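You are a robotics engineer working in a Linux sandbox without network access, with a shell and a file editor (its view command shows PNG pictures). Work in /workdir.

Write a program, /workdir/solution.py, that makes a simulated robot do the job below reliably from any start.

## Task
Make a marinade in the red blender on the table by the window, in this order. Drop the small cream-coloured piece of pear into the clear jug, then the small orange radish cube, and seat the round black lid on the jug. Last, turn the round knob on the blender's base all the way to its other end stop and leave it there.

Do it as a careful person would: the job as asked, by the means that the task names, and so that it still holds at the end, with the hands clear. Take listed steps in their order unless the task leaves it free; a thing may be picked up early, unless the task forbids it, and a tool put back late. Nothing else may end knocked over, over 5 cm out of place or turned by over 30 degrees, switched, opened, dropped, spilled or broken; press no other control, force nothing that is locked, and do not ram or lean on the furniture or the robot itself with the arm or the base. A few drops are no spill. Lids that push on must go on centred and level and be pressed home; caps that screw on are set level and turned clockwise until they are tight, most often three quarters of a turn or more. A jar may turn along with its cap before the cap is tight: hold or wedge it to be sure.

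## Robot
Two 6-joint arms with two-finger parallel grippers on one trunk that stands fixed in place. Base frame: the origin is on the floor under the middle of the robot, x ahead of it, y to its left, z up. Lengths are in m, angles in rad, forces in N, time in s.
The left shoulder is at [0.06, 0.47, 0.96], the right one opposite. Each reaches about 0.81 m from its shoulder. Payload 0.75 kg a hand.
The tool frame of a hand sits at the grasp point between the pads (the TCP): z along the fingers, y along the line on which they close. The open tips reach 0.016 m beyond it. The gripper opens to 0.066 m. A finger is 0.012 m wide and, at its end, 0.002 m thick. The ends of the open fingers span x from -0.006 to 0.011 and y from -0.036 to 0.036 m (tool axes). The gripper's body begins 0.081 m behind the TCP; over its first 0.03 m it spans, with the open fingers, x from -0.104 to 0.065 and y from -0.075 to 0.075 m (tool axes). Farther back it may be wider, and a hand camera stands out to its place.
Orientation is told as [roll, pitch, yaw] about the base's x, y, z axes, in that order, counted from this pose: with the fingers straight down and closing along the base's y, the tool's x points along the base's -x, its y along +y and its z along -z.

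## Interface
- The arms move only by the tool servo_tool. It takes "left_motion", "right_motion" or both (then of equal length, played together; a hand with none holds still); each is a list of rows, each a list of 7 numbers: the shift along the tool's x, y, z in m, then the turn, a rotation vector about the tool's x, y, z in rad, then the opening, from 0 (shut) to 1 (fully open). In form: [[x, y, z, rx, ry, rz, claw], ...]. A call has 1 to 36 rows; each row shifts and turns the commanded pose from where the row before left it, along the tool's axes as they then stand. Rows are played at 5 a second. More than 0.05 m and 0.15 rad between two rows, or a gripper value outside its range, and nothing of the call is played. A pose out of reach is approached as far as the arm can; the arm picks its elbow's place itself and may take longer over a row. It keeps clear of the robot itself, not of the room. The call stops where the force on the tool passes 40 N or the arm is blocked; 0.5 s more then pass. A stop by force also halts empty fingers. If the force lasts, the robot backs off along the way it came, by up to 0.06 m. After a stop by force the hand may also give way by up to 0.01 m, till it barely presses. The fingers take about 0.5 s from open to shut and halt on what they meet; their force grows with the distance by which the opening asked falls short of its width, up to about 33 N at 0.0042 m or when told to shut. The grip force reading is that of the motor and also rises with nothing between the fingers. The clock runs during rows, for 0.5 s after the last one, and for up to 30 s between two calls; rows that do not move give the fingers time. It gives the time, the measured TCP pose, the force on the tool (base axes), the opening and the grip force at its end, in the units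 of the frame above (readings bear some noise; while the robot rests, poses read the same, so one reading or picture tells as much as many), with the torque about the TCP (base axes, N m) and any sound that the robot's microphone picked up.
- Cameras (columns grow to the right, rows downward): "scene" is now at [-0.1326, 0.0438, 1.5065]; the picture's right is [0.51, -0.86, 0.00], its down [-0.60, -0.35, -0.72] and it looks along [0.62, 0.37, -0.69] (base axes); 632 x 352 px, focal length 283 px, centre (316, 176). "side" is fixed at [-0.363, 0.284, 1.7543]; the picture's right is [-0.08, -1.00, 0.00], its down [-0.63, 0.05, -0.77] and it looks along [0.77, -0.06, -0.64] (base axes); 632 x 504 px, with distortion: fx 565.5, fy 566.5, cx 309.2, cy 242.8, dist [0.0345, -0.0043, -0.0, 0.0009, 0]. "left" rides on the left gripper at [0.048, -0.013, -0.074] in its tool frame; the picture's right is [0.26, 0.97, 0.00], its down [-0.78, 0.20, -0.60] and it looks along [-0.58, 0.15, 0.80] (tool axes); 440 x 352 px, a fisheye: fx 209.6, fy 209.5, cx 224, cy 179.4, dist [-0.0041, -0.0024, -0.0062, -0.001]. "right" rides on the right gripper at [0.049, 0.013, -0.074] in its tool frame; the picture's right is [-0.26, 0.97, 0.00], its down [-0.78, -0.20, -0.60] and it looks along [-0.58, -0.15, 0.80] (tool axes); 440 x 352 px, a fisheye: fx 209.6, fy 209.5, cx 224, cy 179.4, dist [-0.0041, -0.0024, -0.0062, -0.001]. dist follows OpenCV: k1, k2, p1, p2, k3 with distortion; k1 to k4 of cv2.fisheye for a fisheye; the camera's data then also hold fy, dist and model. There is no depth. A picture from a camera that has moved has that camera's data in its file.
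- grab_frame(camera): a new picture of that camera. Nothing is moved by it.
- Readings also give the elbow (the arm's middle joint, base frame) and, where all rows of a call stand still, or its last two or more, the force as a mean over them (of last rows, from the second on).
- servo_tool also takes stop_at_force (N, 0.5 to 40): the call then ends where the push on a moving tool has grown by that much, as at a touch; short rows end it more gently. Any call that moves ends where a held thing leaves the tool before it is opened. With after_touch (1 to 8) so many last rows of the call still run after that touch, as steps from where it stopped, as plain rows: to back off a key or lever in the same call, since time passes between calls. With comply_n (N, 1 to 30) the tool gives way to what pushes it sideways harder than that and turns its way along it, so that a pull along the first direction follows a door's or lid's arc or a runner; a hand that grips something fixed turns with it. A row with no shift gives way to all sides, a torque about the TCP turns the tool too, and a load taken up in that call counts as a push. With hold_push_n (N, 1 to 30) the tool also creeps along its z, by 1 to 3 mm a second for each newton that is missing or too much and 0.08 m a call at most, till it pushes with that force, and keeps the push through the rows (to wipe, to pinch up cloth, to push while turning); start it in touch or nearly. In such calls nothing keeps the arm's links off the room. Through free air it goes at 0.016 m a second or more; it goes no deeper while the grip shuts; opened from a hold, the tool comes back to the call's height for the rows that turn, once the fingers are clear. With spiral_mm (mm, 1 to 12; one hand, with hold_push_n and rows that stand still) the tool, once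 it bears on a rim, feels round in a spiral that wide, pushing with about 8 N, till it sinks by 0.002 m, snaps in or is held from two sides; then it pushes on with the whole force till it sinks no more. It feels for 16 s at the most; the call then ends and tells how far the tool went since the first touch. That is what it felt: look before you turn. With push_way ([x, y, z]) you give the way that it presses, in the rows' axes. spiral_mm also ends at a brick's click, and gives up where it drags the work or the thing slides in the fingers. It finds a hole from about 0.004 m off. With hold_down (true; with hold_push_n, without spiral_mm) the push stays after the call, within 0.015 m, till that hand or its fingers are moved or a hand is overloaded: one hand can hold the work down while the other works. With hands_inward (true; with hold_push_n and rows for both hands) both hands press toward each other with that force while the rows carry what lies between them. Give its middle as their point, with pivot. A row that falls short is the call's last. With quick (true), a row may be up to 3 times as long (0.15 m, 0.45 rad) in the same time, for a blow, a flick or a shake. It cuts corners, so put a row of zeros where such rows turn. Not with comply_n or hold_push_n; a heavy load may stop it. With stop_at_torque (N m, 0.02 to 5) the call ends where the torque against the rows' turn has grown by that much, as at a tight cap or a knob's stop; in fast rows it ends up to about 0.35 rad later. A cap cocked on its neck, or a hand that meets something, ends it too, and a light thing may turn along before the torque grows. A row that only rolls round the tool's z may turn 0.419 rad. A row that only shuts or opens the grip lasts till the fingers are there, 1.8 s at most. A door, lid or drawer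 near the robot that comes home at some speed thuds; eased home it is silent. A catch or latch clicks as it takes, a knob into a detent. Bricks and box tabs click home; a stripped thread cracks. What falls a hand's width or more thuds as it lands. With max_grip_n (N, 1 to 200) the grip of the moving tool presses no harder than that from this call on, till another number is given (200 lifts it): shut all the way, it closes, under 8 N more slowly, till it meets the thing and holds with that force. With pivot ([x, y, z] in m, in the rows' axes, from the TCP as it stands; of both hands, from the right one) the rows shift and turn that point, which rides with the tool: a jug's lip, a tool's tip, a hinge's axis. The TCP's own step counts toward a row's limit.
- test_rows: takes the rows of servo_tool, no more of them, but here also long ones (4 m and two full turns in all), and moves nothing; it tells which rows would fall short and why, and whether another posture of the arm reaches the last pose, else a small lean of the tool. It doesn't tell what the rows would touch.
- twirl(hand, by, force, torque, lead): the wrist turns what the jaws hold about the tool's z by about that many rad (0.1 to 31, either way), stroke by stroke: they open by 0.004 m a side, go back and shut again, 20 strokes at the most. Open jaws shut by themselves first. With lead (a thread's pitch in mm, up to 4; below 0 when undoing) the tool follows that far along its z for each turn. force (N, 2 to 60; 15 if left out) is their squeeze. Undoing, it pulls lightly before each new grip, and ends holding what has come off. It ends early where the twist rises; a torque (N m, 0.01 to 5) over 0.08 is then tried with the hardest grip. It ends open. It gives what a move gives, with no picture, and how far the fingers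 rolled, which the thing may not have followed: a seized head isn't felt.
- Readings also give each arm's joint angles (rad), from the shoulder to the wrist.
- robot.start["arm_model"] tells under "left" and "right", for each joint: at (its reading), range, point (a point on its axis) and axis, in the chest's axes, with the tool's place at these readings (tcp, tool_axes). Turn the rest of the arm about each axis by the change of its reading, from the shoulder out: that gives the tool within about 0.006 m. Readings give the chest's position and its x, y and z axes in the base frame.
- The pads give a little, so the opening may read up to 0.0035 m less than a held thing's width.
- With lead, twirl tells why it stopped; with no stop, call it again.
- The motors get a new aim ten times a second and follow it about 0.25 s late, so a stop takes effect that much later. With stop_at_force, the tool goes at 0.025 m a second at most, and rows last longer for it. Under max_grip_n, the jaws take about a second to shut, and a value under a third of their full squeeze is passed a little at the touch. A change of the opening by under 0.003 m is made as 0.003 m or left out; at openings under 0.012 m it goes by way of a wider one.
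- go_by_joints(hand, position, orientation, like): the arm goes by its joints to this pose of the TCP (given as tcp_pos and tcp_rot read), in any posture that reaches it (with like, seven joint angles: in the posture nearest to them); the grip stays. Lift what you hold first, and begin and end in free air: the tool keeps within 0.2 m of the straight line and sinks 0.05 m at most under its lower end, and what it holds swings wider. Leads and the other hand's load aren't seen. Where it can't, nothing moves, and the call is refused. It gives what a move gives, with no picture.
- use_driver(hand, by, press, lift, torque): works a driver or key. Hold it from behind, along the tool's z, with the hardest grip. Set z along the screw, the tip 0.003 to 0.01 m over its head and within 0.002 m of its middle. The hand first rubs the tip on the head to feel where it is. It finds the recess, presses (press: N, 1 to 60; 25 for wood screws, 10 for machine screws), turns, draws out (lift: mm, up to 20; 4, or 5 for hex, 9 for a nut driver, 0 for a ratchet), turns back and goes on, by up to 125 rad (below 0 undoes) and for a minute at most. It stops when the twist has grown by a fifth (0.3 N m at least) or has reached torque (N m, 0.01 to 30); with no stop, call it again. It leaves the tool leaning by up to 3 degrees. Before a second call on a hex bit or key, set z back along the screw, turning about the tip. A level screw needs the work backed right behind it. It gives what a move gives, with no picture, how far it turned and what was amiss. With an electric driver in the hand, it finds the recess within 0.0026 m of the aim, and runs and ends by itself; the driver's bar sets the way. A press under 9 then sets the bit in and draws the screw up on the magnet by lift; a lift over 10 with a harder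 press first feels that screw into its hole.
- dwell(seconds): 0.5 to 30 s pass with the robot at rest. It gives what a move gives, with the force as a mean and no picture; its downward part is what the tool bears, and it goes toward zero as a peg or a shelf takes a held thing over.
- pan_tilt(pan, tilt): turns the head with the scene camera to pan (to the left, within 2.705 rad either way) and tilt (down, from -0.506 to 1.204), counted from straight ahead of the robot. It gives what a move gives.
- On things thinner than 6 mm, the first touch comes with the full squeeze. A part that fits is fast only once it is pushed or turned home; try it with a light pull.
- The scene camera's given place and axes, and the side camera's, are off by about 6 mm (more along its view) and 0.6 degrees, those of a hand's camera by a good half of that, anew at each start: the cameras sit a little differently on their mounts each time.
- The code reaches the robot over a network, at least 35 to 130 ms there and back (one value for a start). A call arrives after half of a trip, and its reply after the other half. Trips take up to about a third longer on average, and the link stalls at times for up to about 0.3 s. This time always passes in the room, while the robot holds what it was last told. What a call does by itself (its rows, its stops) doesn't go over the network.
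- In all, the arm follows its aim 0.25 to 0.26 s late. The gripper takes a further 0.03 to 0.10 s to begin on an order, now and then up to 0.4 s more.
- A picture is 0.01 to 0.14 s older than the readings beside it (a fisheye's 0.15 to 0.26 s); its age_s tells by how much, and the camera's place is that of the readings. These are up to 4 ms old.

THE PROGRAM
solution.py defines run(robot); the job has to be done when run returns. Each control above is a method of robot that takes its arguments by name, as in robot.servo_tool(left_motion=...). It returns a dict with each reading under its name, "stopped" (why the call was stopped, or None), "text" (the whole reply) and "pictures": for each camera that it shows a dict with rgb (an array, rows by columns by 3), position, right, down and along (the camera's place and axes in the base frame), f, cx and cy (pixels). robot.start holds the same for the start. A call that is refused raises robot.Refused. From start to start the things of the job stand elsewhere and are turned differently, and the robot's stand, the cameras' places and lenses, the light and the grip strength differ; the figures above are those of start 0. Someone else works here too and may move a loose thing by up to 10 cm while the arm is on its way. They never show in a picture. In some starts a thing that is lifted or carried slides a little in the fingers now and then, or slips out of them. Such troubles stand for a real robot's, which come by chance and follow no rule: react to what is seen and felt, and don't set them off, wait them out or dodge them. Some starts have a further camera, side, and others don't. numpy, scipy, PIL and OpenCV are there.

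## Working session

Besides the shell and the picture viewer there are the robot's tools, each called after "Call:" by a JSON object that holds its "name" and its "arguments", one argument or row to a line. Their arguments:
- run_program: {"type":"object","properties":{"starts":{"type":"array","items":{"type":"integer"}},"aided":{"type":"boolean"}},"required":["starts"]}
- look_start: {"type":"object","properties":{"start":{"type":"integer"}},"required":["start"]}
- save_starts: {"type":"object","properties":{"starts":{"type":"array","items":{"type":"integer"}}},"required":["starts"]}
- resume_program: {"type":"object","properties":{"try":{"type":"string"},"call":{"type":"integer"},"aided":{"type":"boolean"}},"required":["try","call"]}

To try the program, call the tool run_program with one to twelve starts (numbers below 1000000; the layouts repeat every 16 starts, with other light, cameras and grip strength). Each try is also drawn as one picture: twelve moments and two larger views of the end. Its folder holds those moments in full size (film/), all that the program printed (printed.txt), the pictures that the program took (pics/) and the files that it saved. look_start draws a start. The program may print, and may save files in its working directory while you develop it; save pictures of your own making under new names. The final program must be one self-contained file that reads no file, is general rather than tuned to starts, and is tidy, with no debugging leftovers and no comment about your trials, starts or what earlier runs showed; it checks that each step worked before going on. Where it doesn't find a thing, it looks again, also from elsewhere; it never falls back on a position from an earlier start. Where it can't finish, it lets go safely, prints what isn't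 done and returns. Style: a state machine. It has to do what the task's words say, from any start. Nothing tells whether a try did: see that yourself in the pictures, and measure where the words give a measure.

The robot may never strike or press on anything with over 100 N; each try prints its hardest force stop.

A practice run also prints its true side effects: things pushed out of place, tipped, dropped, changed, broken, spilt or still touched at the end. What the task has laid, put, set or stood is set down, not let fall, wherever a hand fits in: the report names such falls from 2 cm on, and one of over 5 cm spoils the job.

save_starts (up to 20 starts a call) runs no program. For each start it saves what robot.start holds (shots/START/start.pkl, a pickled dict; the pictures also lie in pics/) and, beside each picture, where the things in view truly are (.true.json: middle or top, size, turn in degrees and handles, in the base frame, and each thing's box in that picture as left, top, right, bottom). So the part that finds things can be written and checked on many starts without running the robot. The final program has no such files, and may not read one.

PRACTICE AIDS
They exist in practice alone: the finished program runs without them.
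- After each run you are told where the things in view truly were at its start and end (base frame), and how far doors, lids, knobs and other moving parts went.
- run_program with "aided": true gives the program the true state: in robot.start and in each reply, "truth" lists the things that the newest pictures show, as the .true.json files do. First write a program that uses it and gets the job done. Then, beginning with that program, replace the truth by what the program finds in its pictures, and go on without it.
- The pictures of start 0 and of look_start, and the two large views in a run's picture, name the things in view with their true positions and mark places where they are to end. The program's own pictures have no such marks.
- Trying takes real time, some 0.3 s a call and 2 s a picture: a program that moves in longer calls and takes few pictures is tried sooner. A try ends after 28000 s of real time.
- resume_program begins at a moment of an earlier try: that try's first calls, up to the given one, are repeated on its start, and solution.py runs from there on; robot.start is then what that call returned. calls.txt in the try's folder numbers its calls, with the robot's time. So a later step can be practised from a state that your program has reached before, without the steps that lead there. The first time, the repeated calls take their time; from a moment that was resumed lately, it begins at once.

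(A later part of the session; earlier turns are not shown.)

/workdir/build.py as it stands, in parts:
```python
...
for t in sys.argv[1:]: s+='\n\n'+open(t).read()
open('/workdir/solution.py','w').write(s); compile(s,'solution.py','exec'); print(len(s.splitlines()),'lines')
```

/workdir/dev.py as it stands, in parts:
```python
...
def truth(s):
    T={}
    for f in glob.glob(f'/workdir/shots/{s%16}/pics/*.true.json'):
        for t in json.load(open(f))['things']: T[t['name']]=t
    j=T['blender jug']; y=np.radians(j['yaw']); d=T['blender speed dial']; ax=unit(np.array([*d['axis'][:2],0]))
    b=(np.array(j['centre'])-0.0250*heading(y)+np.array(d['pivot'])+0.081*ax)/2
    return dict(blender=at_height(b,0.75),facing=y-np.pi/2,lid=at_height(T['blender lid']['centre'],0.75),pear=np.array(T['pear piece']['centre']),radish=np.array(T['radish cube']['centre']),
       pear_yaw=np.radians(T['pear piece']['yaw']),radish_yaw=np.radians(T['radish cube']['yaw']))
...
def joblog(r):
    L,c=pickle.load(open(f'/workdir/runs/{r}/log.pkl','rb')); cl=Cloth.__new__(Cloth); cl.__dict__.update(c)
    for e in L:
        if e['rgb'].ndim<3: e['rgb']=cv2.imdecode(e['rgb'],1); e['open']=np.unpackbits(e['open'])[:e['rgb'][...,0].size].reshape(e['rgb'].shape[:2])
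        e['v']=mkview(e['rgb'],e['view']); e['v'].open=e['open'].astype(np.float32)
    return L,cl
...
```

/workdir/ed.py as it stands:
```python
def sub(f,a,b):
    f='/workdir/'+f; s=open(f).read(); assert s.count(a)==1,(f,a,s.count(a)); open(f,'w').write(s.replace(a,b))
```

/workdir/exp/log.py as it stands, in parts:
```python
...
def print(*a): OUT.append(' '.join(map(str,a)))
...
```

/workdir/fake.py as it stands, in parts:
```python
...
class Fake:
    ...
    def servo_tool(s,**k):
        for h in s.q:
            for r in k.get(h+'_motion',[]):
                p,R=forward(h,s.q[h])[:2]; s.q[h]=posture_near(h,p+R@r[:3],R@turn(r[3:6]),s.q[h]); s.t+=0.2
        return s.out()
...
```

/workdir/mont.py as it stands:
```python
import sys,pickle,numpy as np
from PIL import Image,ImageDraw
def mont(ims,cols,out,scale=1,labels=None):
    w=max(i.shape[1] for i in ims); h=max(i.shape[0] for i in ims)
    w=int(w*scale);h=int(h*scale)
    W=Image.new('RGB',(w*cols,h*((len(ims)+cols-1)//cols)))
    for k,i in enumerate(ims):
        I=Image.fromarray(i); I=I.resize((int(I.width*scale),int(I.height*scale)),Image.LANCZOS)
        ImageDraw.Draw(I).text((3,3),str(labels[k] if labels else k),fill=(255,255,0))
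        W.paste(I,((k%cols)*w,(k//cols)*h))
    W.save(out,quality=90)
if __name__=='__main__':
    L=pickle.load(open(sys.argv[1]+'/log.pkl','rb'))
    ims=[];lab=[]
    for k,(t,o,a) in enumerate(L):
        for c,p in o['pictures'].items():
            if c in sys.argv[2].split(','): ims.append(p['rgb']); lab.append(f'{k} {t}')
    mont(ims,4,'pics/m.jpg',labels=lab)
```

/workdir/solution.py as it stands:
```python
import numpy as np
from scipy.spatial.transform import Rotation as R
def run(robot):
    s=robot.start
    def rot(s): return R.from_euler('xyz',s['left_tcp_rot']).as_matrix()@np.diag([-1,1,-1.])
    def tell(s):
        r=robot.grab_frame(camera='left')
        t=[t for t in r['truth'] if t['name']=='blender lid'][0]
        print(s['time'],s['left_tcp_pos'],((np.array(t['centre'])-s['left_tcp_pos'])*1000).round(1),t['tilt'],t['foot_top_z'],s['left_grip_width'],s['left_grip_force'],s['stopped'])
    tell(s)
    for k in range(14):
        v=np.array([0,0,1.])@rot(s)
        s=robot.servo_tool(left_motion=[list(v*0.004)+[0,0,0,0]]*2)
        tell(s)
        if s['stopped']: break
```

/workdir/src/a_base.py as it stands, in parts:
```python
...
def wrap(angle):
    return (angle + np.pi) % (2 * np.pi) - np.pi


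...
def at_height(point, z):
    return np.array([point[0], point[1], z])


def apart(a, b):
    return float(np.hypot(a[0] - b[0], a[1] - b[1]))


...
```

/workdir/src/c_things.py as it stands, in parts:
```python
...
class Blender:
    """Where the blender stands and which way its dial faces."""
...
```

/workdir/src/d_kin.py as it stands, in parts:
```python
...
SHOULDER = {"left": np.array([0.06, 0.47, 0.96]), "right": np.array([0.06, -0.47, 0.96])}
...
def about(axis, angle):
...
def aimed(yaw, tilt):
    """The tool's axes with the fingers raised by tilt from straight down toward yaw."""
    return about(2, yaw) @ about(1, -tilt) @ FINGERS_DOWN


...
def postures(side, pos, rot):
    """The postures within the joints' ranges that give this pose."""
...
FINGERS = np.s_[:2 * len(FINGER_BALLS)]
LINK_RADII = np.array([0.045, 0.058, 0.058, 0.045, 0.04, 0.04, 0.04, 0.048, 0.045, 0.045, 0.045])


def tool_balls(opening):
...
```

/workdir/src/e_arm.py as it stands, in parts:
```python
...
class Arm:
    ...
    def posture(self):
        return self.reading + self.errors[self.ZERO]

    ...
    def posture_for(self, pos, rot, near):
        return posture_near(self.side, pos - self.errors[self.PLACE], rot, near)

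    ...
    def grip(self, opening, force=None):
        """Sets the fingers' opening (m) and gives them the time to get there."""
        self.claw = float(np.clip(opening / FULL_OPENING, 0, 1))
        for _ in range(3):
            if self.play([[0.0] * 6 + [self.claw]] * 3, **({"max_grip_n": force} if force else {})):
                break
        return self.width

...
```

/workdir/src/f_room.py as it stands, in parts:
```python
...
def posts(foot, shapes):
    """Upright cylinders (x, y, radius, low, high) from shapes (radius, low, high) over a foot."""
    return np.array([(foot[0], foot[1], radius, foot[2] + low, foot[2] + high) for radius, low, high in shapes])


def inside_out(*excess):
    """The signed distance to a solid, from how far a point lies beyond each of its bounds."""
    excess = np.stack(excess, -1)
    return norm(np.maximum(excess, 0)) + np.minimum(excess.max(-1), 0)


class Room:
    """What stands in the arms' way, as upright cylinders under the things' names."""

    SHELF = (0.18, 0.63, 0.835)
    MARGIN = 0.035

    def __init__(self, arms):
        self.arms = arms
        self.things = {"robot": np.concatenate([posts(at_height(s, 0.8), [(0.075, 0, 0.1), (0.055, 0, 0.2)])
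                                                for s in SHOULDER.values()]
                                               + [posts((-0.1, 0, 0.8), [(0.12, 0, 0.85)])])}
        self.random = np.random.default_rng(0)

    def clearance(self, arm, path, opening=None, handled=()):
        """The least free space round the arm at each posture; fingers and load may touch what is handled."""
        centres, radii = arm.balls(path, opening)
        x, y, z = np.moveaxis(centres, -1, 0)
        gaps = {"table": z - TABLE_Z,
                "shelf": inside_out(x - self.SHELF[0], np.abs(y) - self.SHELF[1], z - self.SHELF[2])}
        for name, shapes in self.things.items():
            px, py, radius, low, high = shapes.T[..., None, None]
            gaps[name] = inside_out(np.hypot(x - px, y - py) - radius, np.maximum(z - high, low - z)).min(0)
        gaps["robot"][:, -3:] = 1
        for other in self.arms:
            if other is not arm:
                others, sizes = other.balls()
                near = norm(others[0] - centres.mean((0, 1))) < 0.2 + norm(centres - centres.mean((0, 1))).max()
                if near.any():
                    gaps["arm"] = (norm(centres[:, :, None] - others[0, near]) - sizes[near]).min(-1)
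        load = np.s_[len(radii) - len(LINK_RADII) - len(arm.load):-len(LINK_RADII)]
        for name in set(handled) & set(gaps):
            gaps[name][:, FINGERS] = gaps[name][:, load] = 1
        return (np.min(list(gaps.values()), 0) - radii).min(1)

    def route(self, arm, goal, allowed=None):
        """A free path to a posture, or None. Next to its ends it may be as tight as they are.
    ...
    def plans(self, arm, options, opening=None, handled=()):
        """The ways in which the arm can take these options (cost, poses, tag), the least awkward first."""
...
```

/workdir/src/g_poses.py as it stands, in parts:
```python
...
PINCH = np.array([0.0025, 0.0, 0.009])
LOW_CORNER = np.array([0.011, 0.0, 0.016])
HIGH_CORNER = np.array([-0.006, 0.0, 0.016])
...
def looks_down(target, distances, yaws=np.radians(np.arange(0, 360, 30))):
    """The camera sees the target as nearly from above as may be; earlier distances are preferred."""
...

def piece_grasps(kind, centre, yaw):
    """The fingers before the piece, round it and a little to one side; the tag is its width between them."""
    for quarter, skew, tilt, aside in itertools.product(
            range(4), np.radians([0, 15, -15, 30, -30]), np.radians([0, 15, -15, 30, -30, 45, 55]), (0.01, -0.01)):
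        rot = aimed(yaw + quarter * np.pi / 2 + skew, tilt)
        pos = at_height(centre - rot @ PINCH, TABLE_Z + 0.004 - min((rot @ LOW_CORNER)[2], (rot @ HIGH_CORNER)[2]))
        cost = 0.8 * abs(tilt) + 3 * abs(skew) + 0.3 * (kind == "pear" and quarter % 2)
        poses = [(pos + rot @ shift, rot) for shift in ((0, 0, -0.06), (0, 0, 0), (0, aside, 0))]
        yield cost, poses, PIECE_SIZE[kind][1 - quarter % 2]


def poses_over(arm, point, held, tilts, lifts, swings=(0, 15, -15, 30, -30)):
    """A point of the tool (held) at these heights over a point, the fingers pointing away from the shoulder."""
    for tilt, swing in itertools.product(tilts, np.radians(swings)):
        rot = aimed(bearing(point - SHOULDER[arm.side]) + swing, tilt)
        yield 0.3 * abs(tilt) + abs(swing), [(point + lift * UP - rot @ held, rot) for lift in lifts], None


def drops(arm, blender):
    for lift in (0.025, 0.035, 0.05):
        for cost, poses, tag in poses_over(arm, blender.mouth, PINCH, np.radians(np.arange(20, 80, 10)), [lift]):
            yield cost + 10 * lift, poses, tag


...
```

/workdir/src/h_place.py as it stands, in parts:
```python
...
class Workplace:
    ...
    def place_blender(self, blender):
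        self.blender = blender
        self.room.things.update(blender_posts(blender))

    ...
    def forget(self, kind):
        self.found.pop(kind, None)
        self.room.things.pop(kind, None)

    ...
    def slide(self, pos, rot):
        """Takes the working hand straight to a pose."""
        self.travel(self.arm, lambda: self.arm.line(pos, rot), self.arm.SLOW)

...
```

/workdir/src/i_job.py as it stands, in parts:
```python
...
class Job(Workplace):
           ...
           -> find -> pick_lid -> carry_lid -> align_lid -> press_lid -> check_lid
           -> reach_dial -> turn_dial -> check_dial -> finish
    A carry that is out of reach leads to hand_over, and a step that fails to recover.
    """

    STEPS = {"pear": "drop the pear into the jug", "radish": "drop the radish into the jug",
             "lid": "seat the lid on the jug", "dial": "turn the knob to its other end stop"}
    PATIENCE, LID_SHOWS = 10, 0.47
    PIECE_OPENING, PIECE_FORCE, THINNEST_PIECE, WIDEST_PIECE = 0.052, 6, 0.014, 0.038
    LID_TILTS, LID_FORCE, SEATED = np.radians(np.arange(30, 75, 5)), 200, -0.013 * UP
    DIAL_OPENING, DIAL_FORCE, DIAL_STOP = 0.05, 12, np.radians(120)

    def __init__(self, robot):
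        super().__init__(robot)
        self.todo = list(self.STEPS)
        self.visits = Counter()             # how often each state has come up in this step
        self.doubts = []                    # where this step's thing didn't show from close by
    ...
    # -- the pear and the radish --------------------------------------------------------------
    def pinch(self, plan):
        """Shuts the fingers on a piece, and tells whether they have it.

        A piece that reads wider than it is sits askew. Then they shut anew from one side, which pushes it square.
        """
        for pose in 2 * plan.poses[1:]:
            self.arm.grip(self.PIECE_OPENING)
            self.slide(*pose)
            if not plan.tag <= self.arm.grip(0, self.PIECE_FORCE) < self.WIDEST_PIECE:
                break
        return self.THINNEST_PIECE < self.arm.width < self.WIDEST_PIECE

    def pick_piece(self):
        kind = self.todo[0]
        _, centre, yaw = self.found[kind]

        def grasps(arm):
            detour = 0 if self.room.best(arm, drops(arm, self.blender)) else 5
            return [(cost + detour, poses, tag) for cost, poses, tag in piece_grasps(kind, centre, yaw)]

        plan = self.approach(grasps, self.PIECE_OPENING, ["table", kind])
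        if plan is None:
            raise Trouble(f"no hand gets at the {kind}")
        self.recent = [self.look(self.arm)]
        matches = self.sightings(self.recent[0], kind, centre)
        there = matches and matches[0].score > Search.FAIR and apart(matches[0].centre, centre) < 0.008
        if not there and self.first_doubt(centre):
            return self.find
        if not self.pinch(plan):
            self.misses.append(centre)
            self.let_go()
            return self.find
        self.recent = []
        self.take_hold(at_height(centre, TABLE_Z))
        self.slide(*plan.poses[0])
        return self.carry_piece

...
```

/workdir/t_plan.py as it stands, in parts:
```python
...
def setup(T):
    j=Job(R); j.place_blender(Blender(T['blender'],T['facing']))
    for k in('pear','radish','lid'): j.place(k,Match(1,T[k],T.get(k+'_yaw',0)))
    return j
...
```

Call:
{"name": "resume_program", "arguments": {
  "try": "040_start104",
  "call": 79,
  "aided": true
}}

```text
start 104: the program ran to its end; ended at 125 s after 9 calls; force stops 0; side effects: none; picture: runs/041_start104/film.png
truly, at the start (base frame, m): pear piece middle [0.256, 0.281, 0.759], turned -82.0 degrees; blender jug middle [0.52, 0.206, 1.003], turned -83.0 degrees; radish cube middle [0.351, 0.026, 0.76], turned -39.0 degrees; blender lid middle [0.413, 0.534, 0.769], turned -54.0 degrees; blender speed dial middle [0.425, 0.219, 0.835], turned to 0.0 degrees (shut 0.0, open 120.0); blender drive middle [0.517, 0.23, 0.896], turned to 0.0 degrees (shut 0.0, open 180.0)
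truly, at the end (base frame, m): pear piece middle [0.553, 0.227, 0.937], turned -96.0 degrees; blender jug middle [0.52, 0.206, 1.003], turned -83.0 degrees; radish cube middle [0.531, 0.22, 0.942], turned 1.0 degrees; blender lid middle [0.411, 0.534, 0.769], turned -57.0 degrees; blender speed dial middle [0.425, 0.219, 0.835], turned to 0.0 degrees (shut 0.0, open 120.0); blender middle [0.517, 0.23, 0.825], turned -83.0 degrees; blender drive middle [0.517, 0.23, 0.896], turned to 0.0 degrees (shut 0.0, open 180.0); tissue box middle [0.776, 0.592, 0.812], turned -83.0 degrees; standing tissue middle [0.769, 0.573, 0.9], turned -83.0 degrees; bamboo tissue box cover middle [0.776, 0.592, 0.879], turned -83.0 degrees
truly, parts that move: blender speed dial turns from 0 (shut) to 120 (open) degrees: 0 at the start, 0 to 0 on the way, 0 at the end; blender drive turns from 0 (shut) to 180 (open) degrees: 0 at the start, 0 to 0 on the way, 0 at the end; window table call bell button slides from 0 (shut) to 2 (open) mm: -0 at the start, -0 to -0 on the way, -0 at the end
120.1 [0.411, 0.5304, 0.7943] [  4.    2.6 -25.3] 0 [0.75, 0.789] 0.0508 21.3 None
121.3 [0.4095, 0.5301, 0.7944] [  3.5   2.9 -24.4] 0 [0.75, 0.789] 0.0508 20.8 None
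122.4 [0.4066, 0.5296, 0.7976] [  3.4   2.4 -24.6] 1 [0.752, 0.793] 0.0508 21.2 None
123.5 [0.4065, 0.5293, 0.8053] [  3.5   2.7 -24.3] 1 [0.76, 0.801] 0.0508 20.6 None
125.3 [0.4065, 0.5299, 0.814] [  4.5   4.1 -45. ] 0 [0.75, 0.789] 0.0 11.8 stopped in row 2 (left hand): the held thing left the tool; the commanded pose is now the measured one
```

```bash
cd /workdir && python3 - <<'E'
s=open('solution.py').read()
s=s[:s.index('    for k in range(14)')]+'''    v=np.array([0,0,1.])@rot(s)
    s=robot.servo_tool(left_motion=[list(v*0.004)+[0,0,0,0]]*6); tell(s)
    for d in ([0,1,0],[1,0,0],[0,1,0]):
        v=np.array(d)@rot(s)
        s=robot.servo_tool(left_motion=[list(v*k)+[0,0,0,0] for k in (0.04,-0.04,-0.04,0.04)*3]); tell(s)
        if s['stopped']: break
'''
open('solution.py','w').write(s)
E
```

```text
(no output)
```

Call:
{"name": "resume_program", "arguments": {
  "try": "040_start104",
  "call": 79,
  "aided": true
}}

```text
start 104: the program ran to its end; ended at 132 s after 9 calls; force stops 0; side effects: blender lid is still touched; picture: runs/042_start104/film.png
truly, at the start (base frame, m): pear piece middle [0.256, 0.281, 0.759], turned -82.0 degrees; blender jug middle [0.52, 0.206, 1.003], turned -83.0 degrees; radish cube middle [0.351, 0.026, 0.76], turned -39.0 degrees; blender lid middle [0.413, 0.534, 0.769], turned -54.0 degrees; blender speed dial middle [0.425, 0.219, 0.835], turned to 0.0 degrees (shut 0.0, open 120.0); blender drive middle [0.517, 0.23, 0.896], turned to 0.0 degrees (shut 0.0, open 180.0)
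truly, at the end (base frame, m): pear piece middle [0.553, 0.227, 0.937], turned -96.0 degrees; blender jug middle [0.52, 0.206, 1.003], turned -83.0 degrees; radish cube middle [0.531, 0.22, 0.942], turned 1.0 degrees; blender lid middle [0.408, 0.532, 0.783], turned -61.0 degrees; blender speed dial middle [0.425, 0.219, 0.835], turned to 0.0 degrees (shut 0.0, open 120.0); blender middle [0.517, 0.23, 0.825], turned -83.0 degrees; blender drive middle [0.517, 0.23, 0.896], turned to 0.0 degrees (shut 0.0, open 180.0); tissue box middle [0.776, 0.592, 0.812], turned -83.0 degrees; standing tissue middle [0.769, 0.573, 0.9], turned -83.0 degrees; bamboo tissue box cover middle [0.776, 0.592, 0.879], turned -83.0 degrees
truly, parts that move: blender speed dial turns from 0 (shut) to 120 (open) degrees: 0 at the start, 0 to 0 on the way, 0 at the end; blender drive turns from 0 (shut) to 180 (open) degrees: 0 at the start, 0 to 0 on the way, 0 at the end; window table call bell button slides from 0 (shut) to 2 (open) mm: -0 at the start, -0 to -0 on the way, -0 at the end
120.1 [0.411, 0.5304, 0.7943] [  4.    2.6 -25.3] 0 [0.75, 0.789] 0.0508 21.3 None
122.0 [0.4066, 0.5295, 0.8058] [  3.4   2.5 -24.8] 1 [0.76, 0.802] 0.0508 20.8 None
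125.2 [0.4039, 0.5285, 0.8058] [  3.1   3.5 -25.8] 1 [0.759, 0.8] 0.0502 19.8 None
128.3 [0.4051, 0.5305, 0.8138] [  4.9   2.5 -25.8] 1 [0.767, 0.809] 0.0502 19.3 None
131.5 [0.4048, 0.5286, 0.8086] [  3.2   3.4 -25.6] 0 [0.763, 0.803] 0.0502 19.2 None
```

```bash
cd /workdir && cat t_map.py; cat fake.py | head -60; cat dev.py | head -50
```

```text
from t_plan import *
from multiprocessing import Pool
def cell(a):
    s,k,dx,dy=a; T=truth(s); T[k]=T[k]+(dx,dy,0); j=setup(T); b=j.blender
    if np.hypot(dx,dy)>0.103: return ' '
    if apart(T[k],b.foot)<(0.16 if k=='lid' else 0.105): return 'o'
    if k=='lid':
        j.forget('pear'); j.forget('radish')
        p=pick(j,lambda arm:[o for t in j.LID_TILTS for o in lid_grasps(arm,T['lid'],t)],FULL_OPENING,['lid'])
    else:
        if apart(T[k],T['lid'])<0.09 or k=='pear' and apart(T[k],T['radish'])<0.035: return 'o'
        if k=='radish': j.forget('pear')
        p=pick(j,lambda a:piece_grasps(k,T[k],T[k+'_yaw']),0.052,['table',k])
    j.forget(k); l=pick(j,lambda a:looks_down(at_height(T[k],0.762),(0.2,0.25,0.16)))
    return '.' if p and l else 'L' if p else '#'
if __name__=='__main__':
    g=np.arange(-4,5)*0.025; maps=[]
    for a in sys.argv[1:]:
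        s,k=a.split(':'); r=Pool(2).map(cell,[(int(s),k,-dx,-dy) for dx in g for dy in g]); maps.append([a.ljust(9)[:9]]+[''.join(r[9*i:9*i+9]) for i in range(9)])
    for row in zip(*maps): print('  '.join(row))
# kinematic stand-in for the robot, for planner tests
import sys; from dev import *
import types
class Fake:
    class Refused(Exception): pass
    def __init__(s,n):
        s.start=load(n); s.start['truth']=list({t['name']:t for f in glob.glob(f'/workdir/shots/{n%16}/pics/*.true.json') for t in json.load(open(f))['things']}.values())
        s.o=dict(s.start); s.q={}; s.t=0
        for h in ('left','right'):
            m=-1 if h=='left' else 1; s.q[h]=np.array(s.o[h+'_joint angles'])[[0,1,3,4,5,6]]*(m,1,1,m,1,m)
    def out(s):
        for h,q in s.q.items():
            m=-1 if h=='left' else 1; p,R=forward(h,q)[:2]; a=q*(m,1,1,m,1,m)
            s.o[h+'_tcp_pos']=list(p); s.o[h+'_tcp_rot']=list(Rotation.from_matrix(R@FINGERS_DOWN).as_euler('xyz')); s.o[h+'_joint angles']=[a[0],a[1],0,*a[2:]]
        s.o['time']=round(s.t,1); return dict(s.o)
    def go_by_joints(s,**k): return s.out()
    def servo_tool(s,**k):
        for h in s.q:
            for r in k.get(h+'_motion',[]):
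                p,R=forward(h,s.q[h])[:2]; s.q[h]=posture_near(h,p+R@r[:3],R@turn(r[3:6]),s.q[h]); s.t+=0.2
        return s.out()
    def grab_frame(s,camera):
        p=dict(s.start['pictures'][camera]); p['rgb']=p['rgb']*0; return dict(pictures={camera:p})
if __name__=='__main__':
    import os; os.chdir('/tmp')
    ns={}; exec(open('/workdir/solution.py').read(),ns)
    for n in map(int,sys.argv[1:]): print('== start',n); ns['run'](Fake(n))
import glob,pickle,json,sys,time
for _f in sorted(glob.glob('/workdir/src/*.py')): exec(compile(open(_f).read(),_f,'exec'))
np.set_printoptions(precision=4,suppress=True,linewidth=200)
from mont import mont
def load(s): return pickle.load(open(f'/workdir/shots/{s}/start.pkl','rb'))
def truth(s):
    T={}
    for f in glob.glob(f'/workdir/shots/{s%16}/pics/*.true.json'):
        for t in json.load(open(f))['things']: T[t['name']]=t
    j=T['blender jug']; y=np.radians(j['yaw']); d=T['blender speed dial']; ax=unit(np.array([*d['axis'][:2],0]))
    b=(np.array(j['centre'])-0.0250*heading(y)+np.array(d['pivot'])+0.081*ax)/2
    return dict(blender=at_height(b,0.75),facing=y-np.pi/2,lid=at_height(T['blender lid']['centre'],0.75),pear=np.array(T['pear piece']['centre']),radish=np.array(T['radish cube']['centre']),
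       pear_yaw=np.radians(T['pear piece']['yaw']),radish_yaw=np.radians(T['radish cube']['yaw']))
FIX=np.diag([0.012]*3+[0.008]*3)**2
HCOV=np.diag([0.06]*3+[0.012]*3)**2
def u8(a): return np.clip(a,0,255).astype(np.uint8)
def crop(v,P,r,size=300,pts=None,img=None,col=(0,255,255)):
    c=v.project(P); k=size/(2*r/v.pixel_size(P))
    M=np.array([[k,0,size/2-k*c[0]],[0,k,size/2-k*c[1]]])
    im=u8(cv2.warpAffine(v.rgb if img is None else img,M,(size,size),flags=cv2.INTER_CUBIC))
    if im.ndim==2: im=np.dstack([im]*3)
    im=np.ascontiguousarray(im)
    if pts is not None:
        for u in (v.project(pts)-c)*k+size/2: cv2.circle(im,(int(u[0]*16),int(u[1]*16)),16,col,-1,cv2.LINE_AA,4)
    return im
def reg(s,names=('scene','side')):
    d=load(s); T=truth(s); V={n:View(p) for n,p in d['pictures'].items()}
    cl=Cloth.find(V['scene'],(T['blender']+T['lid'])/2); out={}
    for n in names:
        f=cl.register(V[n],FIX*2 if n in('scene','side') else HCOV)
        if f is not None: out[n]=f[0]
    return cl,out,T
def mkview(rgb,d):
    v=View.__new__(View); v.__dict__.update(d); v.rgb=rgb.astype(np.float32); v.open=np.zeros(rgb.shape[:2],np.float32); v.open[2:-2,2:-2]=1
    if v.fisheye: r,c=np.indices(v.open.shape); v.open*=np.hypot(c-v.centre[0],r-v.centre[1])<1.02*v.focal[0]
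    return v
def runlog(r):
    L,c,T=pickle.load(open(f'{r}/log.pkl','rb')); cl=Cloth.__new__(Cloth); cl.__dict__.update(c)
    return [(t,st,mkview(rgb,d)) for t,st,rgb,d,raw in L],cl,T
def hidefing(v,st):
    q=(st['reading']+st['errors'][:6]+st['errors'][6:12]*st['slack'])[None]
    c,r=body_balls(st['side'],q,tool_balls(st['width'])); v.hide_balls(c[0,:12]+st['errors'][12:15],r[:12])
def data():
    for n,(c,out,T) in pickle.load(open('/workdir/data.pkl','rb')).items():
        cl=Cloth.__new__(Cloth); cl.__dict__.update(c); V={}
        for t,rgb,op,d in out: V[t]=mkview(rgb,d); V[t].open=op.astype(np.float32)
        yield n,cl,V,truth(n)
def joblog(r):
    L,c=pickle.load(open(f'/workdir/runs/{r}/log.pkl','rb')); cl=Cloth.__new__(Cloth); cl.__dict__.update(c)
    for e in L:
```

```bash
cd /workdir; cat t_plan.py; python3 t_map.py 12:pear 12:radish 8:pear 14:pear 2:pear 5:pear 15:pear 1:pear 7:pear 9:pear
```

```text
# offline planning over real and synthetic layouts
from dev import *
class R: start=load(0)
def setup(T):
    j=Job(R); j.place_blender(Blender(T['blender'],T['facing']))
    for k in('pear','radish','lid'): j.place(k,Match(1,T[k],T.get(k+'_yaw',0)))
    return j
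def pick(j,opts,opening=None,handled=()):
    P=[p for p in(j.room.best(a,list(opts(a)),opening,handled) for a in j.arms) if p]
    return min(P,key=lambda p:p.cost) if P else None
def steps(T):
    j=setup(T); b=j.blender; out={}
    for k in('pear','radish'):
        out['look'+k[0]]=pick(j,lambda a:looks_down(T[k],(0.2,0.25,0.16)))
        out[k]=p=pick(j,lambda a:[(c+(0 if ok else 5),ps,t) for ok in [j.room.best(a,drops(a,b))] for c,ps,t in piece_grasps(k,T[k],T[k+'_yaw'])],0.052,['table',k]); j.forget(k)
        out['drop'+k[0]]=p and j.room.best(p.arm,drops(p.arm,b))
    def grasps(arm):
        for tilt in j.LID_TILTS:
            s=j.room.best(arm,lid_seatings(arm,b,tilt),0.05,['lid','jug'])
            for c,ps,t in lid_grasps(arm,T['lid'],tilt): yield c+(s.cost if s else 10),ps,s
    out['lid']=p=pick(j,grasps,FULL_OPENING,['lid']); out['seat']=p and p.tag
    j.place('lid',Match(1,b.mouth-0.013*UP,0))
    out['dial']=pick(j,lambda a:dial_strokes(b),0.05,['dial','base'])
    return j,out
if __name__=='__main__':
    for s in range(16):
        j,o=steps(truth(s))
        print(s,' '.join('%s:%s'%(k,p and '%s%.1f/%.2f'%(p.arm.side[0],p.cost,p.path[np.argmin(np.abs(p.path[:,4])),4])) for k,p in o.items()))
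        if s in(12,): print(o['dial'].path.round(2),np.degrees(o['dial'].tag))
12:pear    12:radish  8:pear     14:pear    2:pear     5:pear     15:pear    1:pear     7:pear     9:pear   
    o          .          .          o          .          o          .          .          .          .    
  .oooo      oo...      .....      o.ooo      .....      ooooo      .....      .....      .....      .....  
 .......    o......    .......    ...ooo.    ......o    .......    .......    .......    .......    ....... 
 ......o    .......    .......    .......    .......    .......    .......    .......    .......    ....... 
........o  .........  .........  .........  .........  .........  .........  .........  .........  .........
 .......    .......    .......    .......    .......    .......    .......    .......    .......    ....... 
 .......    .......    .......    .......    .......    .......    .......    .......    .......    ....... 
  #####      .....      #####      .....      .....      .....      .oo..      .....      .....      .....  
    #          #          #          .          .          .          o          .          .          .    
```

```bash
cd /workdir && cat > t_z.py <<'E'
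from t_plan import *
L,cl=joblog('040_start108')[:2]
e=L[6]; print(e['tag'],e['found'],e['blender'],e['arms']['left'][0][0])
for place in [(0,0,0),(-0.009,0.007,0),(-0.005,0.003,0)]:
    j=Job(R); j.cloth=cl; j.place_blender(Blender(*e['blender']))
    for k,m in L[15]['found'].items(): j.place(k,Match(*m))
    j.place('pear',j.found['pear']._replace(centre=np.array([0.2547,0.5119,0.759])))
    a=j.arms[0]; a.errors[6:9]=place; a.reading=a.postures(*e['arms']['left'][0])[0]; a.width=0.052
    _,c,yaw=j.found['pear']; print(place,np.degrees(yaw),a.reading)
    for p in itertools.islice(j.room.plans(a,piece_grasps('pear',c,yaw),0.052,['table','pear']),12):
        t=time.time(); r=j.room.route(a,p.path[0])
        print('%.2f'%p.cost,p.path[1].round(2),p.tag,j.room.clearance(a,p.path,0.052,['table','pear']).round(3),None if r is None else len(r),'%.1f'%(time.time()-t))
print(L[15]['found'])
E
python3 t_z.py
```

```text
left find {'radish': (np.float32(1.1060889), array([0.2823, 0.4017, 0.76  ]), np.float64(0.3490658503988659)), 'lid': (np.float64(0.7754192938963542), array([0.2672, 0.8121, 0.75  ]), 0.0)} (array([0.4226, 0.5117, 0.75  ]), np.float64(3.252724214420877)) [0.2538 0.5255 0.8756]
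(0, 0, 0) 0.0 [ 0.5689 -0.1665  2.4789 -0.3394  1.0504 -0.7985]
(-0.009, 0.007, 0) 0.0 [ 0.523  -0.1537  2.4654 -0.3518  1.0395 -0.8356]
(-0.005, 0.003, 0) 0.0 [ 0.5465 -0.1581  2.47   -0.3455  1.0452 -0.8167]
{'radish': (np.float32(1.0965942), array([0.2807, 0.4023, 0.76  ]), np.float64(0.3490658503988659)), 'lid': (np.float64(0.7753034273783366), array([0.2688, 0.821 , 0.75  ]), 0.0), 'pear': (np.float32(0.9799468), array([0.2533, 0.5118, 0.759 ]), np.float64(0.0))}
```

```bash
cd /workdir && cat >> t_z.py <<'E'
def gaps(j,a,q):
    out={}
    full=j.room.things
    for n in list(full)+['-']:
        j.room.things={'robot':full['robot']+(0 if n=='robot' else np.array([9,0,0,0,0]))}
        if n in full: j.room.things[n]=full[n]
        out[n]=j.room.clearance(a,q[None],0.052,['table','pear'])[0]
    j.room.things=full
    n=min(out,key=lambda n:out[n]-1e-6*(n=='-')); return '%s%d'%(n[:3],1000*out[n])
for y in range(0,360,15):
    row=[]
    for tilt in (-30,-20,-15,-10,0,10,15,20,30,45):
        rot=aimed(np.radians(y),np.radians(tilt))
        pos = at_height(c - rot @ PINCH, TABLE_Z + 0.004 - min((rot @ LOW_CORNER)[2], (rot @ HIGH_CORNER)[2]))
        Q=a.postures(pos,rot); Q2=a.postures(pos-0.06*rot[:,2],rot)
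        row.append((gaps(j,a,Q[0]) if Q else 'x')+'/'+(gaps(j,a,Q2[0]) if Q2 else 'x'))
    print('%3d'%y,' '.join(r.ljust(14) for r in row))
E
python3 t_z.py | tail -24
```

```text
  0 bas-80/bas-87  bas-57/bas-75  bas-50/bas-61  bas-42/bas-46  bas-24/bas-14  bas-3/jug15    --9/rob20      --17/rob3      x/x            x/x           
 15 bas-60/jug-57  bas-53/bas-43  bas-43/bas-39  bas-36/bas-31  bas-18/bas-7   --1/jug18      --10/rob19     --17/rob1      x/x            x/x           
 30 bas-33/jug-30  bas-25/bas-14  bas-23/bas-5   bas-20/bas-1   bas-7/jug8     -0/jug27       --7/rob22      --15/rob5      --24/x         x/x           
 45 dia-24/bas-19  dia-16/dia-6   dia-14/dia-1   dia-11/dia5    dia1/dia19     -6/-26         -0/-20         --5/-14        --13/rob-4     --21/rob-34   
 60 bas-18/bas0    dia-16/dia0    dia-14/dia0    dia-12/dia2    dia-8/dia11    dia4/dia23     -1/-20         --1/-15        --7/rob0       --21/rob-13   
 75 bas-4/bas19    dia-8/dia11    dia-11/dia7    dia-12/dia5    dia-11/dia6    dia-7/dia13    dia-2/dia18    -0/-19         --4/-12        --21/--3      
 90 --2/-23        -4/dia23       dia1/dia18     dia-4/dia13    dia-11/dia6    dia-11/dia5    dia-12/dia7    dia-10/dia11   dia-1/dia20    --11/-13      
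105 --7/-12        -0/-19         -1/-22         -2/dia23       dia-5/dia10    dia-11/dia2    dia-14/dia0    dia-16/dia0    dia-18/dia4    dia-7/dia17   
120 --24/-6        --18/-16       --10/-20       --1/-24        dia6/dia18     dia-7/dia4     dia-12/dia-1   dia-15/dia-6   dia-23/dia-10  dia-22/bas-6  
135 --50/-1        --28/-15       --18/-21       --9/-26        dia1/dia27     dia-1/dia11    dia-4/dia3     dia-11/dia-4   dia-22/dia-18  bas-35/bas-28 
150 --50/rob-5     --28/rob15     --18/-24       --9/-31        dia-5/dia37    dia-16/jug17   dia-18/jug1    dia-18/jug-10  dia-21/jug-25  dia-38/bas-50 
165 --50/x         --28/rob-10    --18/rob-4     --9/rob4       dia-5/rob28    dia-21/jug11   x/jug-8        x/x            x/x            x/x           
180 x/x            rob-31/rob-36  rob-24/rob-25  rob-16/rob-11  x/x            x/x            x/x            x/x            x/x            x/x           
195 x/x            x/rob-40       rob-31/x       x/x            x/x            x/x            x/x            x/x            x/x            x/x           
210 --50/x         --28/rob-30    --18/rob-20    rob-9/rob-7    dia1/rob21     x/x            x/x            x/x            x/x            x/x           
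225 --50/rob-7     --28/rob3      --18/rob7      --9/rob14      dia6/dia18     dia-8/dia4     dia-12/dia-1   dia-15/dia-6   x/x            bas-35/x      
240 --29/rob-2     --18/rob16     --10/-20       --1/dia22      dia-5/dia10    dia-11/dia2    dia-14/dia0    dia-16/dia0    dia-18/bas0    bas-22/bas-6  
255 --7/-12        -0/-19         dia0/dia17     dia-4/dia13    dia-11/dia6    dia-11/dia6    dia-11/dia8    dia-10/dia11   bas-5/bas19    bas0/bas23    
270 --2/dia19      dia-8/dia10    dia-11/dia7    dia-12/dia5    dia-11/dia6    dia-6/dia13    dia-1/dia18    dia4/dia24     -0/-22         --11/-13      
285 dia-16/dia3    dia-16/dia0    dia-14/dia0    dia-12/dia2    dia-8/dia11    -3/dia24       -1/-22         -0/-19         --4/-12        --21/--3      
300 dia-24/dia-11  dia-16/dia-6   dia-14/dia0    dia-10/dia5    dia2/dia19     -4/-24         -1/-20         --1/-15        --7/-5         --21/--12     
315 dia-24/bas-19  dia-15/dia-3   dia-8/dia4     dia0/dia12     dia11/dia28    -6/-26         -0/-20         --5/-14        --13/-2        --21/--16     
330 bas-33/jug-26  bas-25/bas-14  bas-23/bas-5   bas-20/bas-2   bas-7/jug8     -0/jug27       --7/-23        --15/-16       --24/rob-2     --34/rob-23   
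345 bas-60/jug-57  bas-53/bas-44  bas-43/bas-40  bas-36/bas-32  bas-18/bas-7   --1/jug18      --10/rob26     --17/rob11     --30/rob-13    x/x           
```

```bash
cd /workdir && cat > t_z.py <<'E'
from t_plan import *
from multiprocessing import Pool
def cell(a):
    bx,by,x,y,tilts,leans=a
    j=Job(R); j.place_blender(Blender((bx,by),np.pi)); c=np.array([x,y,0.759]); a=j.arms[0]
    if apart(c,j.blender.foot)<0.1: return '  o'
    best=-0.099
    for yw in range(0,360,15):
        for tilt,lean in itertools.product(tilts,leans):
            rot=aimed(np.radians(yw),np.radians(tilt))@about(0,np.radians(lean))
            pos = at_height(c - rot @ PINCH, TABLE_Z + 0.004 - min((rot @ LOW_CORNER)[2], (rot @ HIGH_CORNER)[2]))
            Q=a.postures(pos,rot); Q2=a.postures(pos-0.06*rot[:,2],rot)
            if Q and Q2: best=max(best,j.room.clearance(a,np.array([Q[0],Q2[0]]),0.052,['table']).min())
    return '%3d'%(1000*best)
if __name__=='__main__':
  for bx,by in((0.43,0.5),(0.43,0.15)):
    M=[]
    for tilts in ((0,15,-15,30,-30,45,55),(0,7.5,-7.5,15,-15,22.5,-22.5,30,-30,37.5,45,55)):
        xs=np.arange(0.32,0.215,-0.01); ys=by+np.arange(0.06,-0.061,-0.02)
        r=Pool(2).map(cell,[(bx,by,x,y,tilts,[0]) for x in xs for y in ys]); M.append(['%.2f '%x+' '.join(r[7*i:7*i+7]) for i,x in enumerate(xs)])
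    for row in zip(*M): print('     '.join(row))
    print()
E
python3 t_z.py; python3 - <<'E'
from dev import *
for s in range(16):
    T=truth(s); print(s,T['blender'][:2],round(np.degrees(T['facing'])%360),T['pear'][:2],T['radish'][:2],T['lid'][:2])
E
```

```text
0.32  20  13   5   0   5  13  20     0.32  25  15  12   6  12  15  25
0.31  26  17   9  10   9  17  25     0.31  26  17  15  10  15  17  25
0.30  26  20  18  18  18  20  26     0.30  26  20  18  18  18  20  26
0.29  24  19  14  11  14  19  24     0.29  24  20  20  16  20  20  24
0.28  25  19  17  15  17  19  25     0.28  25  19  17  15  17  19  25
0.27  27  17  14  14  14  17  24     0.27  27  17  17  15  17  17  24
0.26  17  15  12   9  12  15  15     0.26  17  15  12  14  12  15  15
0.25  19  12  11  14  11  12  20     0.25  19  12  11  14  11  12  20
0.24  14  15   9   7   9  15  18     0.24  18  15  11  10  17  15  18
0.23  25  12   9  12  14  12  19     0.23  25  18  12  12  14  12  19
0.22  28  19  14  10  10  10  16     0.22  28  19  14  16  10  10  16

0.32  20  13   5   0   5  13  20     0.32  25  15  12   7  12  15  25
0.31  25  17   9  10   9  17  25     0.31  25  17  15  10  15  17  25
0.30  26  20  18  18  18  20  26     0.30  26  20  18  18  18  20  26
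0.29  24  19  14  11  14  17  24     0.29  24  20  20  16  20  20  24
0.28  25  19  17  15  17  19  19     0.28  25  19  17  15  17  19  21
0.27  24  17  14  14  14  14  23     0.27  24  17  17  15  17  17  23
0.26  15  15  12   9  10  14  15     0.26  15  15  12  14  11  14  15
0.25  20  12  11  14  11  12  19     0.25  20  15  11  14  11  15  19
0.24  19  15   8   7   9  14  18     0.24  19  18  18  10  18  18  18
0.23  25  23  14  12  14  23  25     0.23  25  23  17  15  17  23  25
0.22  28  23  18  14  18  23  28     0.22  28  23  18  18  18  23  28

0 [0.5082 0.146 ] 185 [0.291 0.122] [0.362 0.113] [0.354 0.336]
1 [0.575  0.0307] 175 [0.365 0.144] [ 0.34  -0.041] [0.543 0.317]
2 [0.5166 0.1051] 177 [0.294 0.178] [0.352 0.074] [0.493 0.302]
3 [0.4582 0.0961] 179 [0.329 0.139] [ 0.336 -0.052] [0.366 0.342]
4 [0.4557 0.0765] 173 [0.31  0.127] [0.327 0.078] [0.403 0.323]
5 [0.4642 0.1229] 187 [0.302 0.121] [ 0.295 -0.03 ] [0.317 0.335]
6 [ 0.5973 -0.1235] 133 [ 0.469 -0.013] [0.534 0.026] [0.658 0.151]
7 [0.584  0.0996] 180 [0.297 0.079] [ 0.357 -0.035] [0.336 0.303]
8 [0.5172 0.2308] 187 [0.256 0.281] [0.351 0.026] [0.413 0.534]
9 [0.5495 0.171 ] 186 [0.346 0.143] [ 0.366 -0.045] [0.309 0.358]
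10 [0.5499 0.1089] 178 [ 0.356 -0.001] [0.402 0.185] [0.365 0.319]
11 [0.5009 0.0999] 178 [0.273 0.038] [ 0.309 -0.093] [0.409 0.432]
12 [0.4314 0.5049] 186 [0.265 0.507] [0.292 0.398] [0.28  0.807]
13 [0.4337 0.1321] 179 [0.314 0.184] [0.301 0.003] [0.363 0.407]
14 [0.469  0.1312] 182 [0.294 0.059] [0.36  0.032] [0.472 0.354]
15 [ 0.4602 -0.573 ] 85 [ 0.476 -0.32 ] [ 0.387 -0.304] [ 0.715 -0.434]
```

```bash
cd /workdir && sed -n '/reach_dial/,$p' runs/040_start102/log.txt | cut -c1-150; for s in 109 99; do sed -n '1,/pick_lid/p' runs/040_start$s/log.txt | cut -c1-150; done; for s in 109 110 102; do grep -A7 -m1 "find \[lid" runs/040_start$s/log.txt | cut -c1-150; done
```

```text
reach_dial [dial] t317 v48 c210 right
   dial 8 clarity 0.67
   dial 2 clarity 0.61
turn_dial [dial] t350 v52 c232 left
   grip 0.033 tilt 63
   dial 31 clarity 0.69
turn_dial [dial] t368 v53 c238 left
   grip 0.0317 tilt 63
   ~ 400.0 heard: click
   dial 58 clarity 0.84
turn_dial [dial] t402 v54 c249 left
   grip 0.0321 tilt 62
   dial 83 clarity 0.86
turn_dial [dial] t437 v55 c260 left
   grip 0.0325 tilt 63
   ~ 465.3 heard: click
   dial 122 clarity 0.79
turn_dial [dial] t468 v56 c268 left
   grip 0.0321 tilt 62
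   dial 123 clarity 0.69
check_dial [dial] t481 v57 c276 left
   dial 120 clarity 0.78
finish [] t485 v59 c281 left
The job is done.
cpu 22 calls 285 blender ([596.3, -122.6], np.float64(132.4))
survey [pear] t0 v0 c0 None
find [pear] t25 v5 c14 left
   see pear at [313.6, 187.5] [(1.01, [0.1, -0.5]), (1.01, [0.1, -0.5])]
pick_piece [pear] t33 v7 c19 left
   see pear at [313.7, 187.0] [(0.51, [-28.2, -41.1])]
find [pear] t45 v8 c24 left
   see pear at [313.7, 187.0] [(0.99, [-0.8, -1.2]), (0.99, [-0.8, -1.2])]
pick_piece [pear] t53 v10 c28 left
   see pear at [312.9, 185.8] [(0.31, [0.8, 1.8])]
   grip 0.0344 tilt 45
   grip 0.0325 tilt 45
   grip 0.0291 tilt 45
carry_piece [pear] t82 v11 c44 left
drop_piece [pear] t90 v12 c47 left
   ~ 92.4 heard: thud
   warmth n261 32.3
find [radish] t92 v15 c52 left
   see radish at [299.0, 6.4] [(1.1, [1.0, 0.2]), (1.1, [1.0, 0.2])]
pick_piece [radish] t101 v17 c58 left
   see radish at [300.0, 6.6] []
find [radish] t111 v18 c65 left
   see radish at [300.5, 7.8] [(1.1, [-0.4, -2.5]), (1.1, [-0.4, -2.5])]
pick_piece [radish] t118 v20 c70 left
   see radish at [300.1, 5.2] []
   grip 0.0217 tilt 0
carry_piece [radish] t138 v21 c82 left
drop_piece [radish] t147 v22 c87 left
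   ~ 149.9 heard: thud
   warmth n261 51.8
find [lid] t150 v25 c92 left
   see lid at [362.7, 409.5] [(0.95, [-1.2, -0.4])]
pick_lid [lid] t157 v27 c97 left
survey [pear] t0 v0 c0 None
find [pear] t22 v5 c13 left
   see pear at [330.8, 140.5] [(0.85, [-0.7, -0.7]), (0.63, [-0.7, -0.7])]
pick_piece [pear] t27 v7 c17 left
   see pear at [330.1, 139.8] []
find [pear] t40 v8 c24 left
   see pear at [330.1, 139.8] [(0.68, [0.6, 1.0]), (0.66, [0.6, 1.0])]
pick_piece [pear] t47 v10 c28 left
   see pear at [330.7, 140.9] []
   grip 0.0289 tilt 30
carry_piece [pear] t67 v11 c39 left
drop_piece [pear] t75 v12 c43 left
   ~ 78.5 heard: thud
   warmth n261 47.2
find [radish] t78 v15 c48 left
   see radish at [333.5, -50.3] [(1.05, [3.8, 0.2]), (1.05, [3.8, 0.2])]
pick_piece [radish] t88 v17 c55 left
   see radish at [337.3, -50.1] [(0.82, [-3.6, 0.4]), (0.81, [-6.4, -2.3])]
   grip 0.0214 tilt 15
carry_piece [radish] t111 v18 c70 left
drop_piece [radish] t119 v19 c74 left
   ~ 122.2 heard: thud
   warmth n261 38.3
find [lid] t122 v22 c79 left
   see lid at [362.9, 341.9] [(0.93, [1.8, 1.7])]
pick_lid [lid] t131 v24 c86 left
find [lid] t150 v25 c92 left
   see lid at [362.7, 409.5] [(0.95, [-1.2, -0.4])]
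pick_lid [lid] t157 v27 c97 left
   !! settled 4.4 [-0.22 -0.15  2.64  0.09  0.13 -0.11]
   lidfit 2 [5.2, -1.9, 0.6] lean 1.1 0.08
recover [lid] t167 v29 c105 left
   lidfit 1 [-4.3, 2.3, -10.2] lean 4.3 0.22
find [lid] t177 v30 c112 left
find [lid] t105 v19 c69 left
   see lid at [467.8, 353.2] [(0.85, [3.7, 2.8])]
pick_lid [lid] t113 v21 c75 left
   lidfit 2 [3.9, -4.6, 3.2] lean 7.0 0.07
recover [lid] t119 v23 c80 left
   lidfit 1 [-0.7, -3.6, -12.6] lean 3.7 0.28
find [lid] t128 v24 c86 left
   see lid at [559.0, 348.3] [(0.97, [5.7, 3.4])]
find [lid] t113 v19 c72 right
   see lid at [654.7, 150.7] [(1.06, [1.6, 1.5])]
pick_lid [lid] t146 v24 c93 left
   lidfit 2 [1.7, 1.8, -11.6] lean 3.7 0.20
recover [lid] t155 v26 c99 left
   lidfit 1 [-2.6, 0.5, -10.8] lean 1.7 0.31
find [lid] t167 v27 c106 left
   see lid at [613.7, 85.2] [(1.0, [2.9, 0.3])]
```

```bash
cd /workdir && python3 - <<'E'
from ed import sub
import re
s=open('src/g_poses.py').read()
a=s.index('def piece_grasps'); b=s.index('def poses_over')
s=s[:a]+'''def piece_grasps(kind, centre, yaw):
    """The fingers before the piece and round it; rather upright, square to it and across its width."""
    for turned, tilt in itertools.product(np.radians(np.arange(0, 360, 15)), np.radians([*np.arange(-30, 50, 7.5), 55])):
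        rot = aimed(yaw + turned, tilt)
        pos = at_height(centre - rot @ PINCH, TABLE_Z + 0.004 - min((rot @ LOW_CORNER)[2], (rot @ HIGH_CORNER)[2]))
        cost = 0.8 * abs(tilt) + 0.75 * abs(wrap(4 * turned)) + 0.3 * (kind == "pear") * np.sin(turned) ** 2
        yield cost, [(pos - 0.06 * rot[:, 2], rot), (pos, rot)], None


'''+s[b:]
open('src/g_poses.py','w').write(s)
s=open('src/i_job.py').read()
a=s.index('    def pinch'); b=s.index('    def pick_piece')
s=s[:a]+'''    def pinch(self, kind, pos, rot):
        """Shuts the fingers on a piece at this pose, and tells whether they have it.

        A piece whose width is none of its sides sits askew. Then they shut anew from one side, which pushes it square.
        """
        arm = self.arm
        beside = pos + np.outer((0.01, -0.01), rot[:, 1])
        postures_beside = np.array([arm.posture_for(place, rot, arm.posture()) for place in beside])
        roomier = np.argmax(self.room.clearance(arm, postures_beside, self.PIECE_OPENING, ["table", kind]))
        for place in 3 * [pos, beside[roomier]]:
            arm.grip(self.PIECE_OPENING)
            self.slide(place, rot)
            width = arm.grip(0, self.PIECE_FORCE)
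            if not 0.014 < width < 0.038:
                return False
            if any(side - 0.0025 < width < side for side in PIECE_SIZE[kind]):
                break
        return True

'''+s[b:]
open('src/i_job.py','w').write(s)
sub('src/i_job.py','if not self.pinch(plan):','if not self.pinch(kind, *plan.poses[1]):')
sub('src/i_job.py','PIECE_OPENING, PIECE_FORCE, THINNEST_PIECE, WIDEST_PIECE = 0.052, 6, 0.014, 0.038','PIECE_OPENING, PIECE_FORCE = 0.052, 6')
sub('src/f_room.py','''        x, y, z = np.moveaxis(centres, -1, 0)
        gaps = {"table": z - TABLE_Z,
                "shelf": inside_out(x - self.SHELF[0], np.abs(y) - self.SHELF[1], z - self.SHELF[2])}
        for name, shapes in self.things.items():
            px, py, radius, low, high = shapes.T[..., None, None]
            gaps[name] = inside_out(np.hypot(x - px, y - py) - radius, np.maximum(z - high, low - z)).min(0)
        gaps["robot"][:, -3:] = 1
''','''        gaps = {name: off_posts(centres, shapes) for name, shapes in self.things.items()}
        gaps["table"] = centres[..., 2] - TABLE_Z
        on_board = centres - arm.errors[arm.PLACE]
        x, y, z = np.moveaxis(on_board, -1, 0)
        gaps["shelf"] = inside_out(x - self.SHELF[0], np.abs(y) - self.SHELF[1], z - self.SHELF[2])
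        gaps["trunk"] = off_posts(on_board, self.TRUNK)
        gaps["trunk"][:, UPPER_ARM_BALLS] = 1
''')
sub('src/f_room.py','''    SHELF = (0.18, 0.63, 0.835)
    MARGIN = 0.035
''','''    SHELF = (0.18, 0.63, 0.835)     # front, half width and top of the plate that bears the arms
    TRUNK = np.concatenate([posts(at_height(shoulder, 0.8), [(0.075, 0, 0.1), (0.055, 0, 0.2)]) for shoulder in SHOULDER.values()]
                           + [posts((-0.1, 0, 0.8), [(0.12, 0, 0.85)])])
    MARGIN = 0.035
''')
sub('src/f_room.py','''        self.things = {"robot": np.concatenate([posts(at_height(s, 0.8), [(0.075, 0, 0.1), (0.055, 0, 0.2)])
                                                for s in SHOULDER.values()]
                                               + [posts((-0.1, 0, 0.8), [(0.12, 0, 0.85)])])}
''','''        self.things = {}
''')
sub('src/f_room.py','''class Room:
''','''def off_posts(points, shapes):
    """The signed distances from a table of points to the nearest of these cylinders."""
    x, y, z = np.moveaxis(points, -1, 0)
    px, py, radius, low, high = shapes.T[..., None, None]
    return inside_out(np.hypot(x - px, y - py) - radius, np.maximum(z - high, low - z)).min(0)


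class Room:
''')
sub('src/d_kin.py','''LINK_RADII = np.array([0.045, 0.058, 0.058, 0.045, 0.04, 0.04, 0.04, 0.048, 0.045, 0.045, 0.045])
''','''LINK_RADII = np.array([0.045, 0.058, 0.058, 0.045, 0.04, 0.04, 0.04, 0.048, 0.045, 0.045, 0.045])
UPPER_ARM_BALLS = np.s_[-3:]
''')
E
cat > t_z.py <<'E'
from t_plan import *
from multiprocessing import Pool
def one(seed):
    g=np.random.default_rng(seed); T=truth(12 if seed%2 else 13); off=np.append(g.normal(0,(0.009,0.007)),0)
    T['pear']=at_height(T['blender'],0.759)+(g.uniform(-0.2,-0.115),g.uniform(-0.05,0.05),0); T['pear_yaw']=g.uniform(0,3.14)
    for k in('blender','pear','radish','lid'): T[k]=T[k]+off
    j=setup(T)
    for a in j.arms: a.errors[6:9]=off+np.append(g.normal(0,0.003,2),0)
    a=j.arms[0]; l=j.room.best(a,looks_down(T['pear'],(0.2,0.25,0.16)))
    if not l: return 'L',T['pear']-off
    a.reading=l.path[0]; a.width=0.052; t=time.time()
    for k,p in enumerate(itertools.islice(j.room.plans(a,piece_grasps('pear',T['pear'],T['pear_yaw']),0.052,['table','pear']),5)):
        if j.room.route(a,p.path[0]) is not None:
            gap=j.room.clearance(a,p.path,0.052,['table','pear']).min(); t=time.time()-t
            a.reading=p.path[0]; a.width=0.03; j.forget('pear')
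            ok=any(j.room.route(a,d.path[0]) is not None for d in itertools.islice(j.room.plans(a,drops(a,j.blender)),5))
            return ('ok',k,gap,t) if ok else ('D',T['pear']-off)
    return 'P',T['pear']-off
if __name__=='__main__':
    r=Pool(2).map(one,range(200)); ok=np.array([x[1:] for x in r if x[0]=='ok'])
    print(len(ok),np.bincount(ok[:,0].astype(int)),np.percentile(ok[:,1:],[0,10,50,100],axis=0)); print([x for x in r if x[0]!='ok'])
E
python3 t_z.py
```

```text
200 [200] [[0.0041 0.0465]
 [0.0061 0.0747]
 [0.0112 0.1912]
 [0.022  5.849 ]]
[]
```

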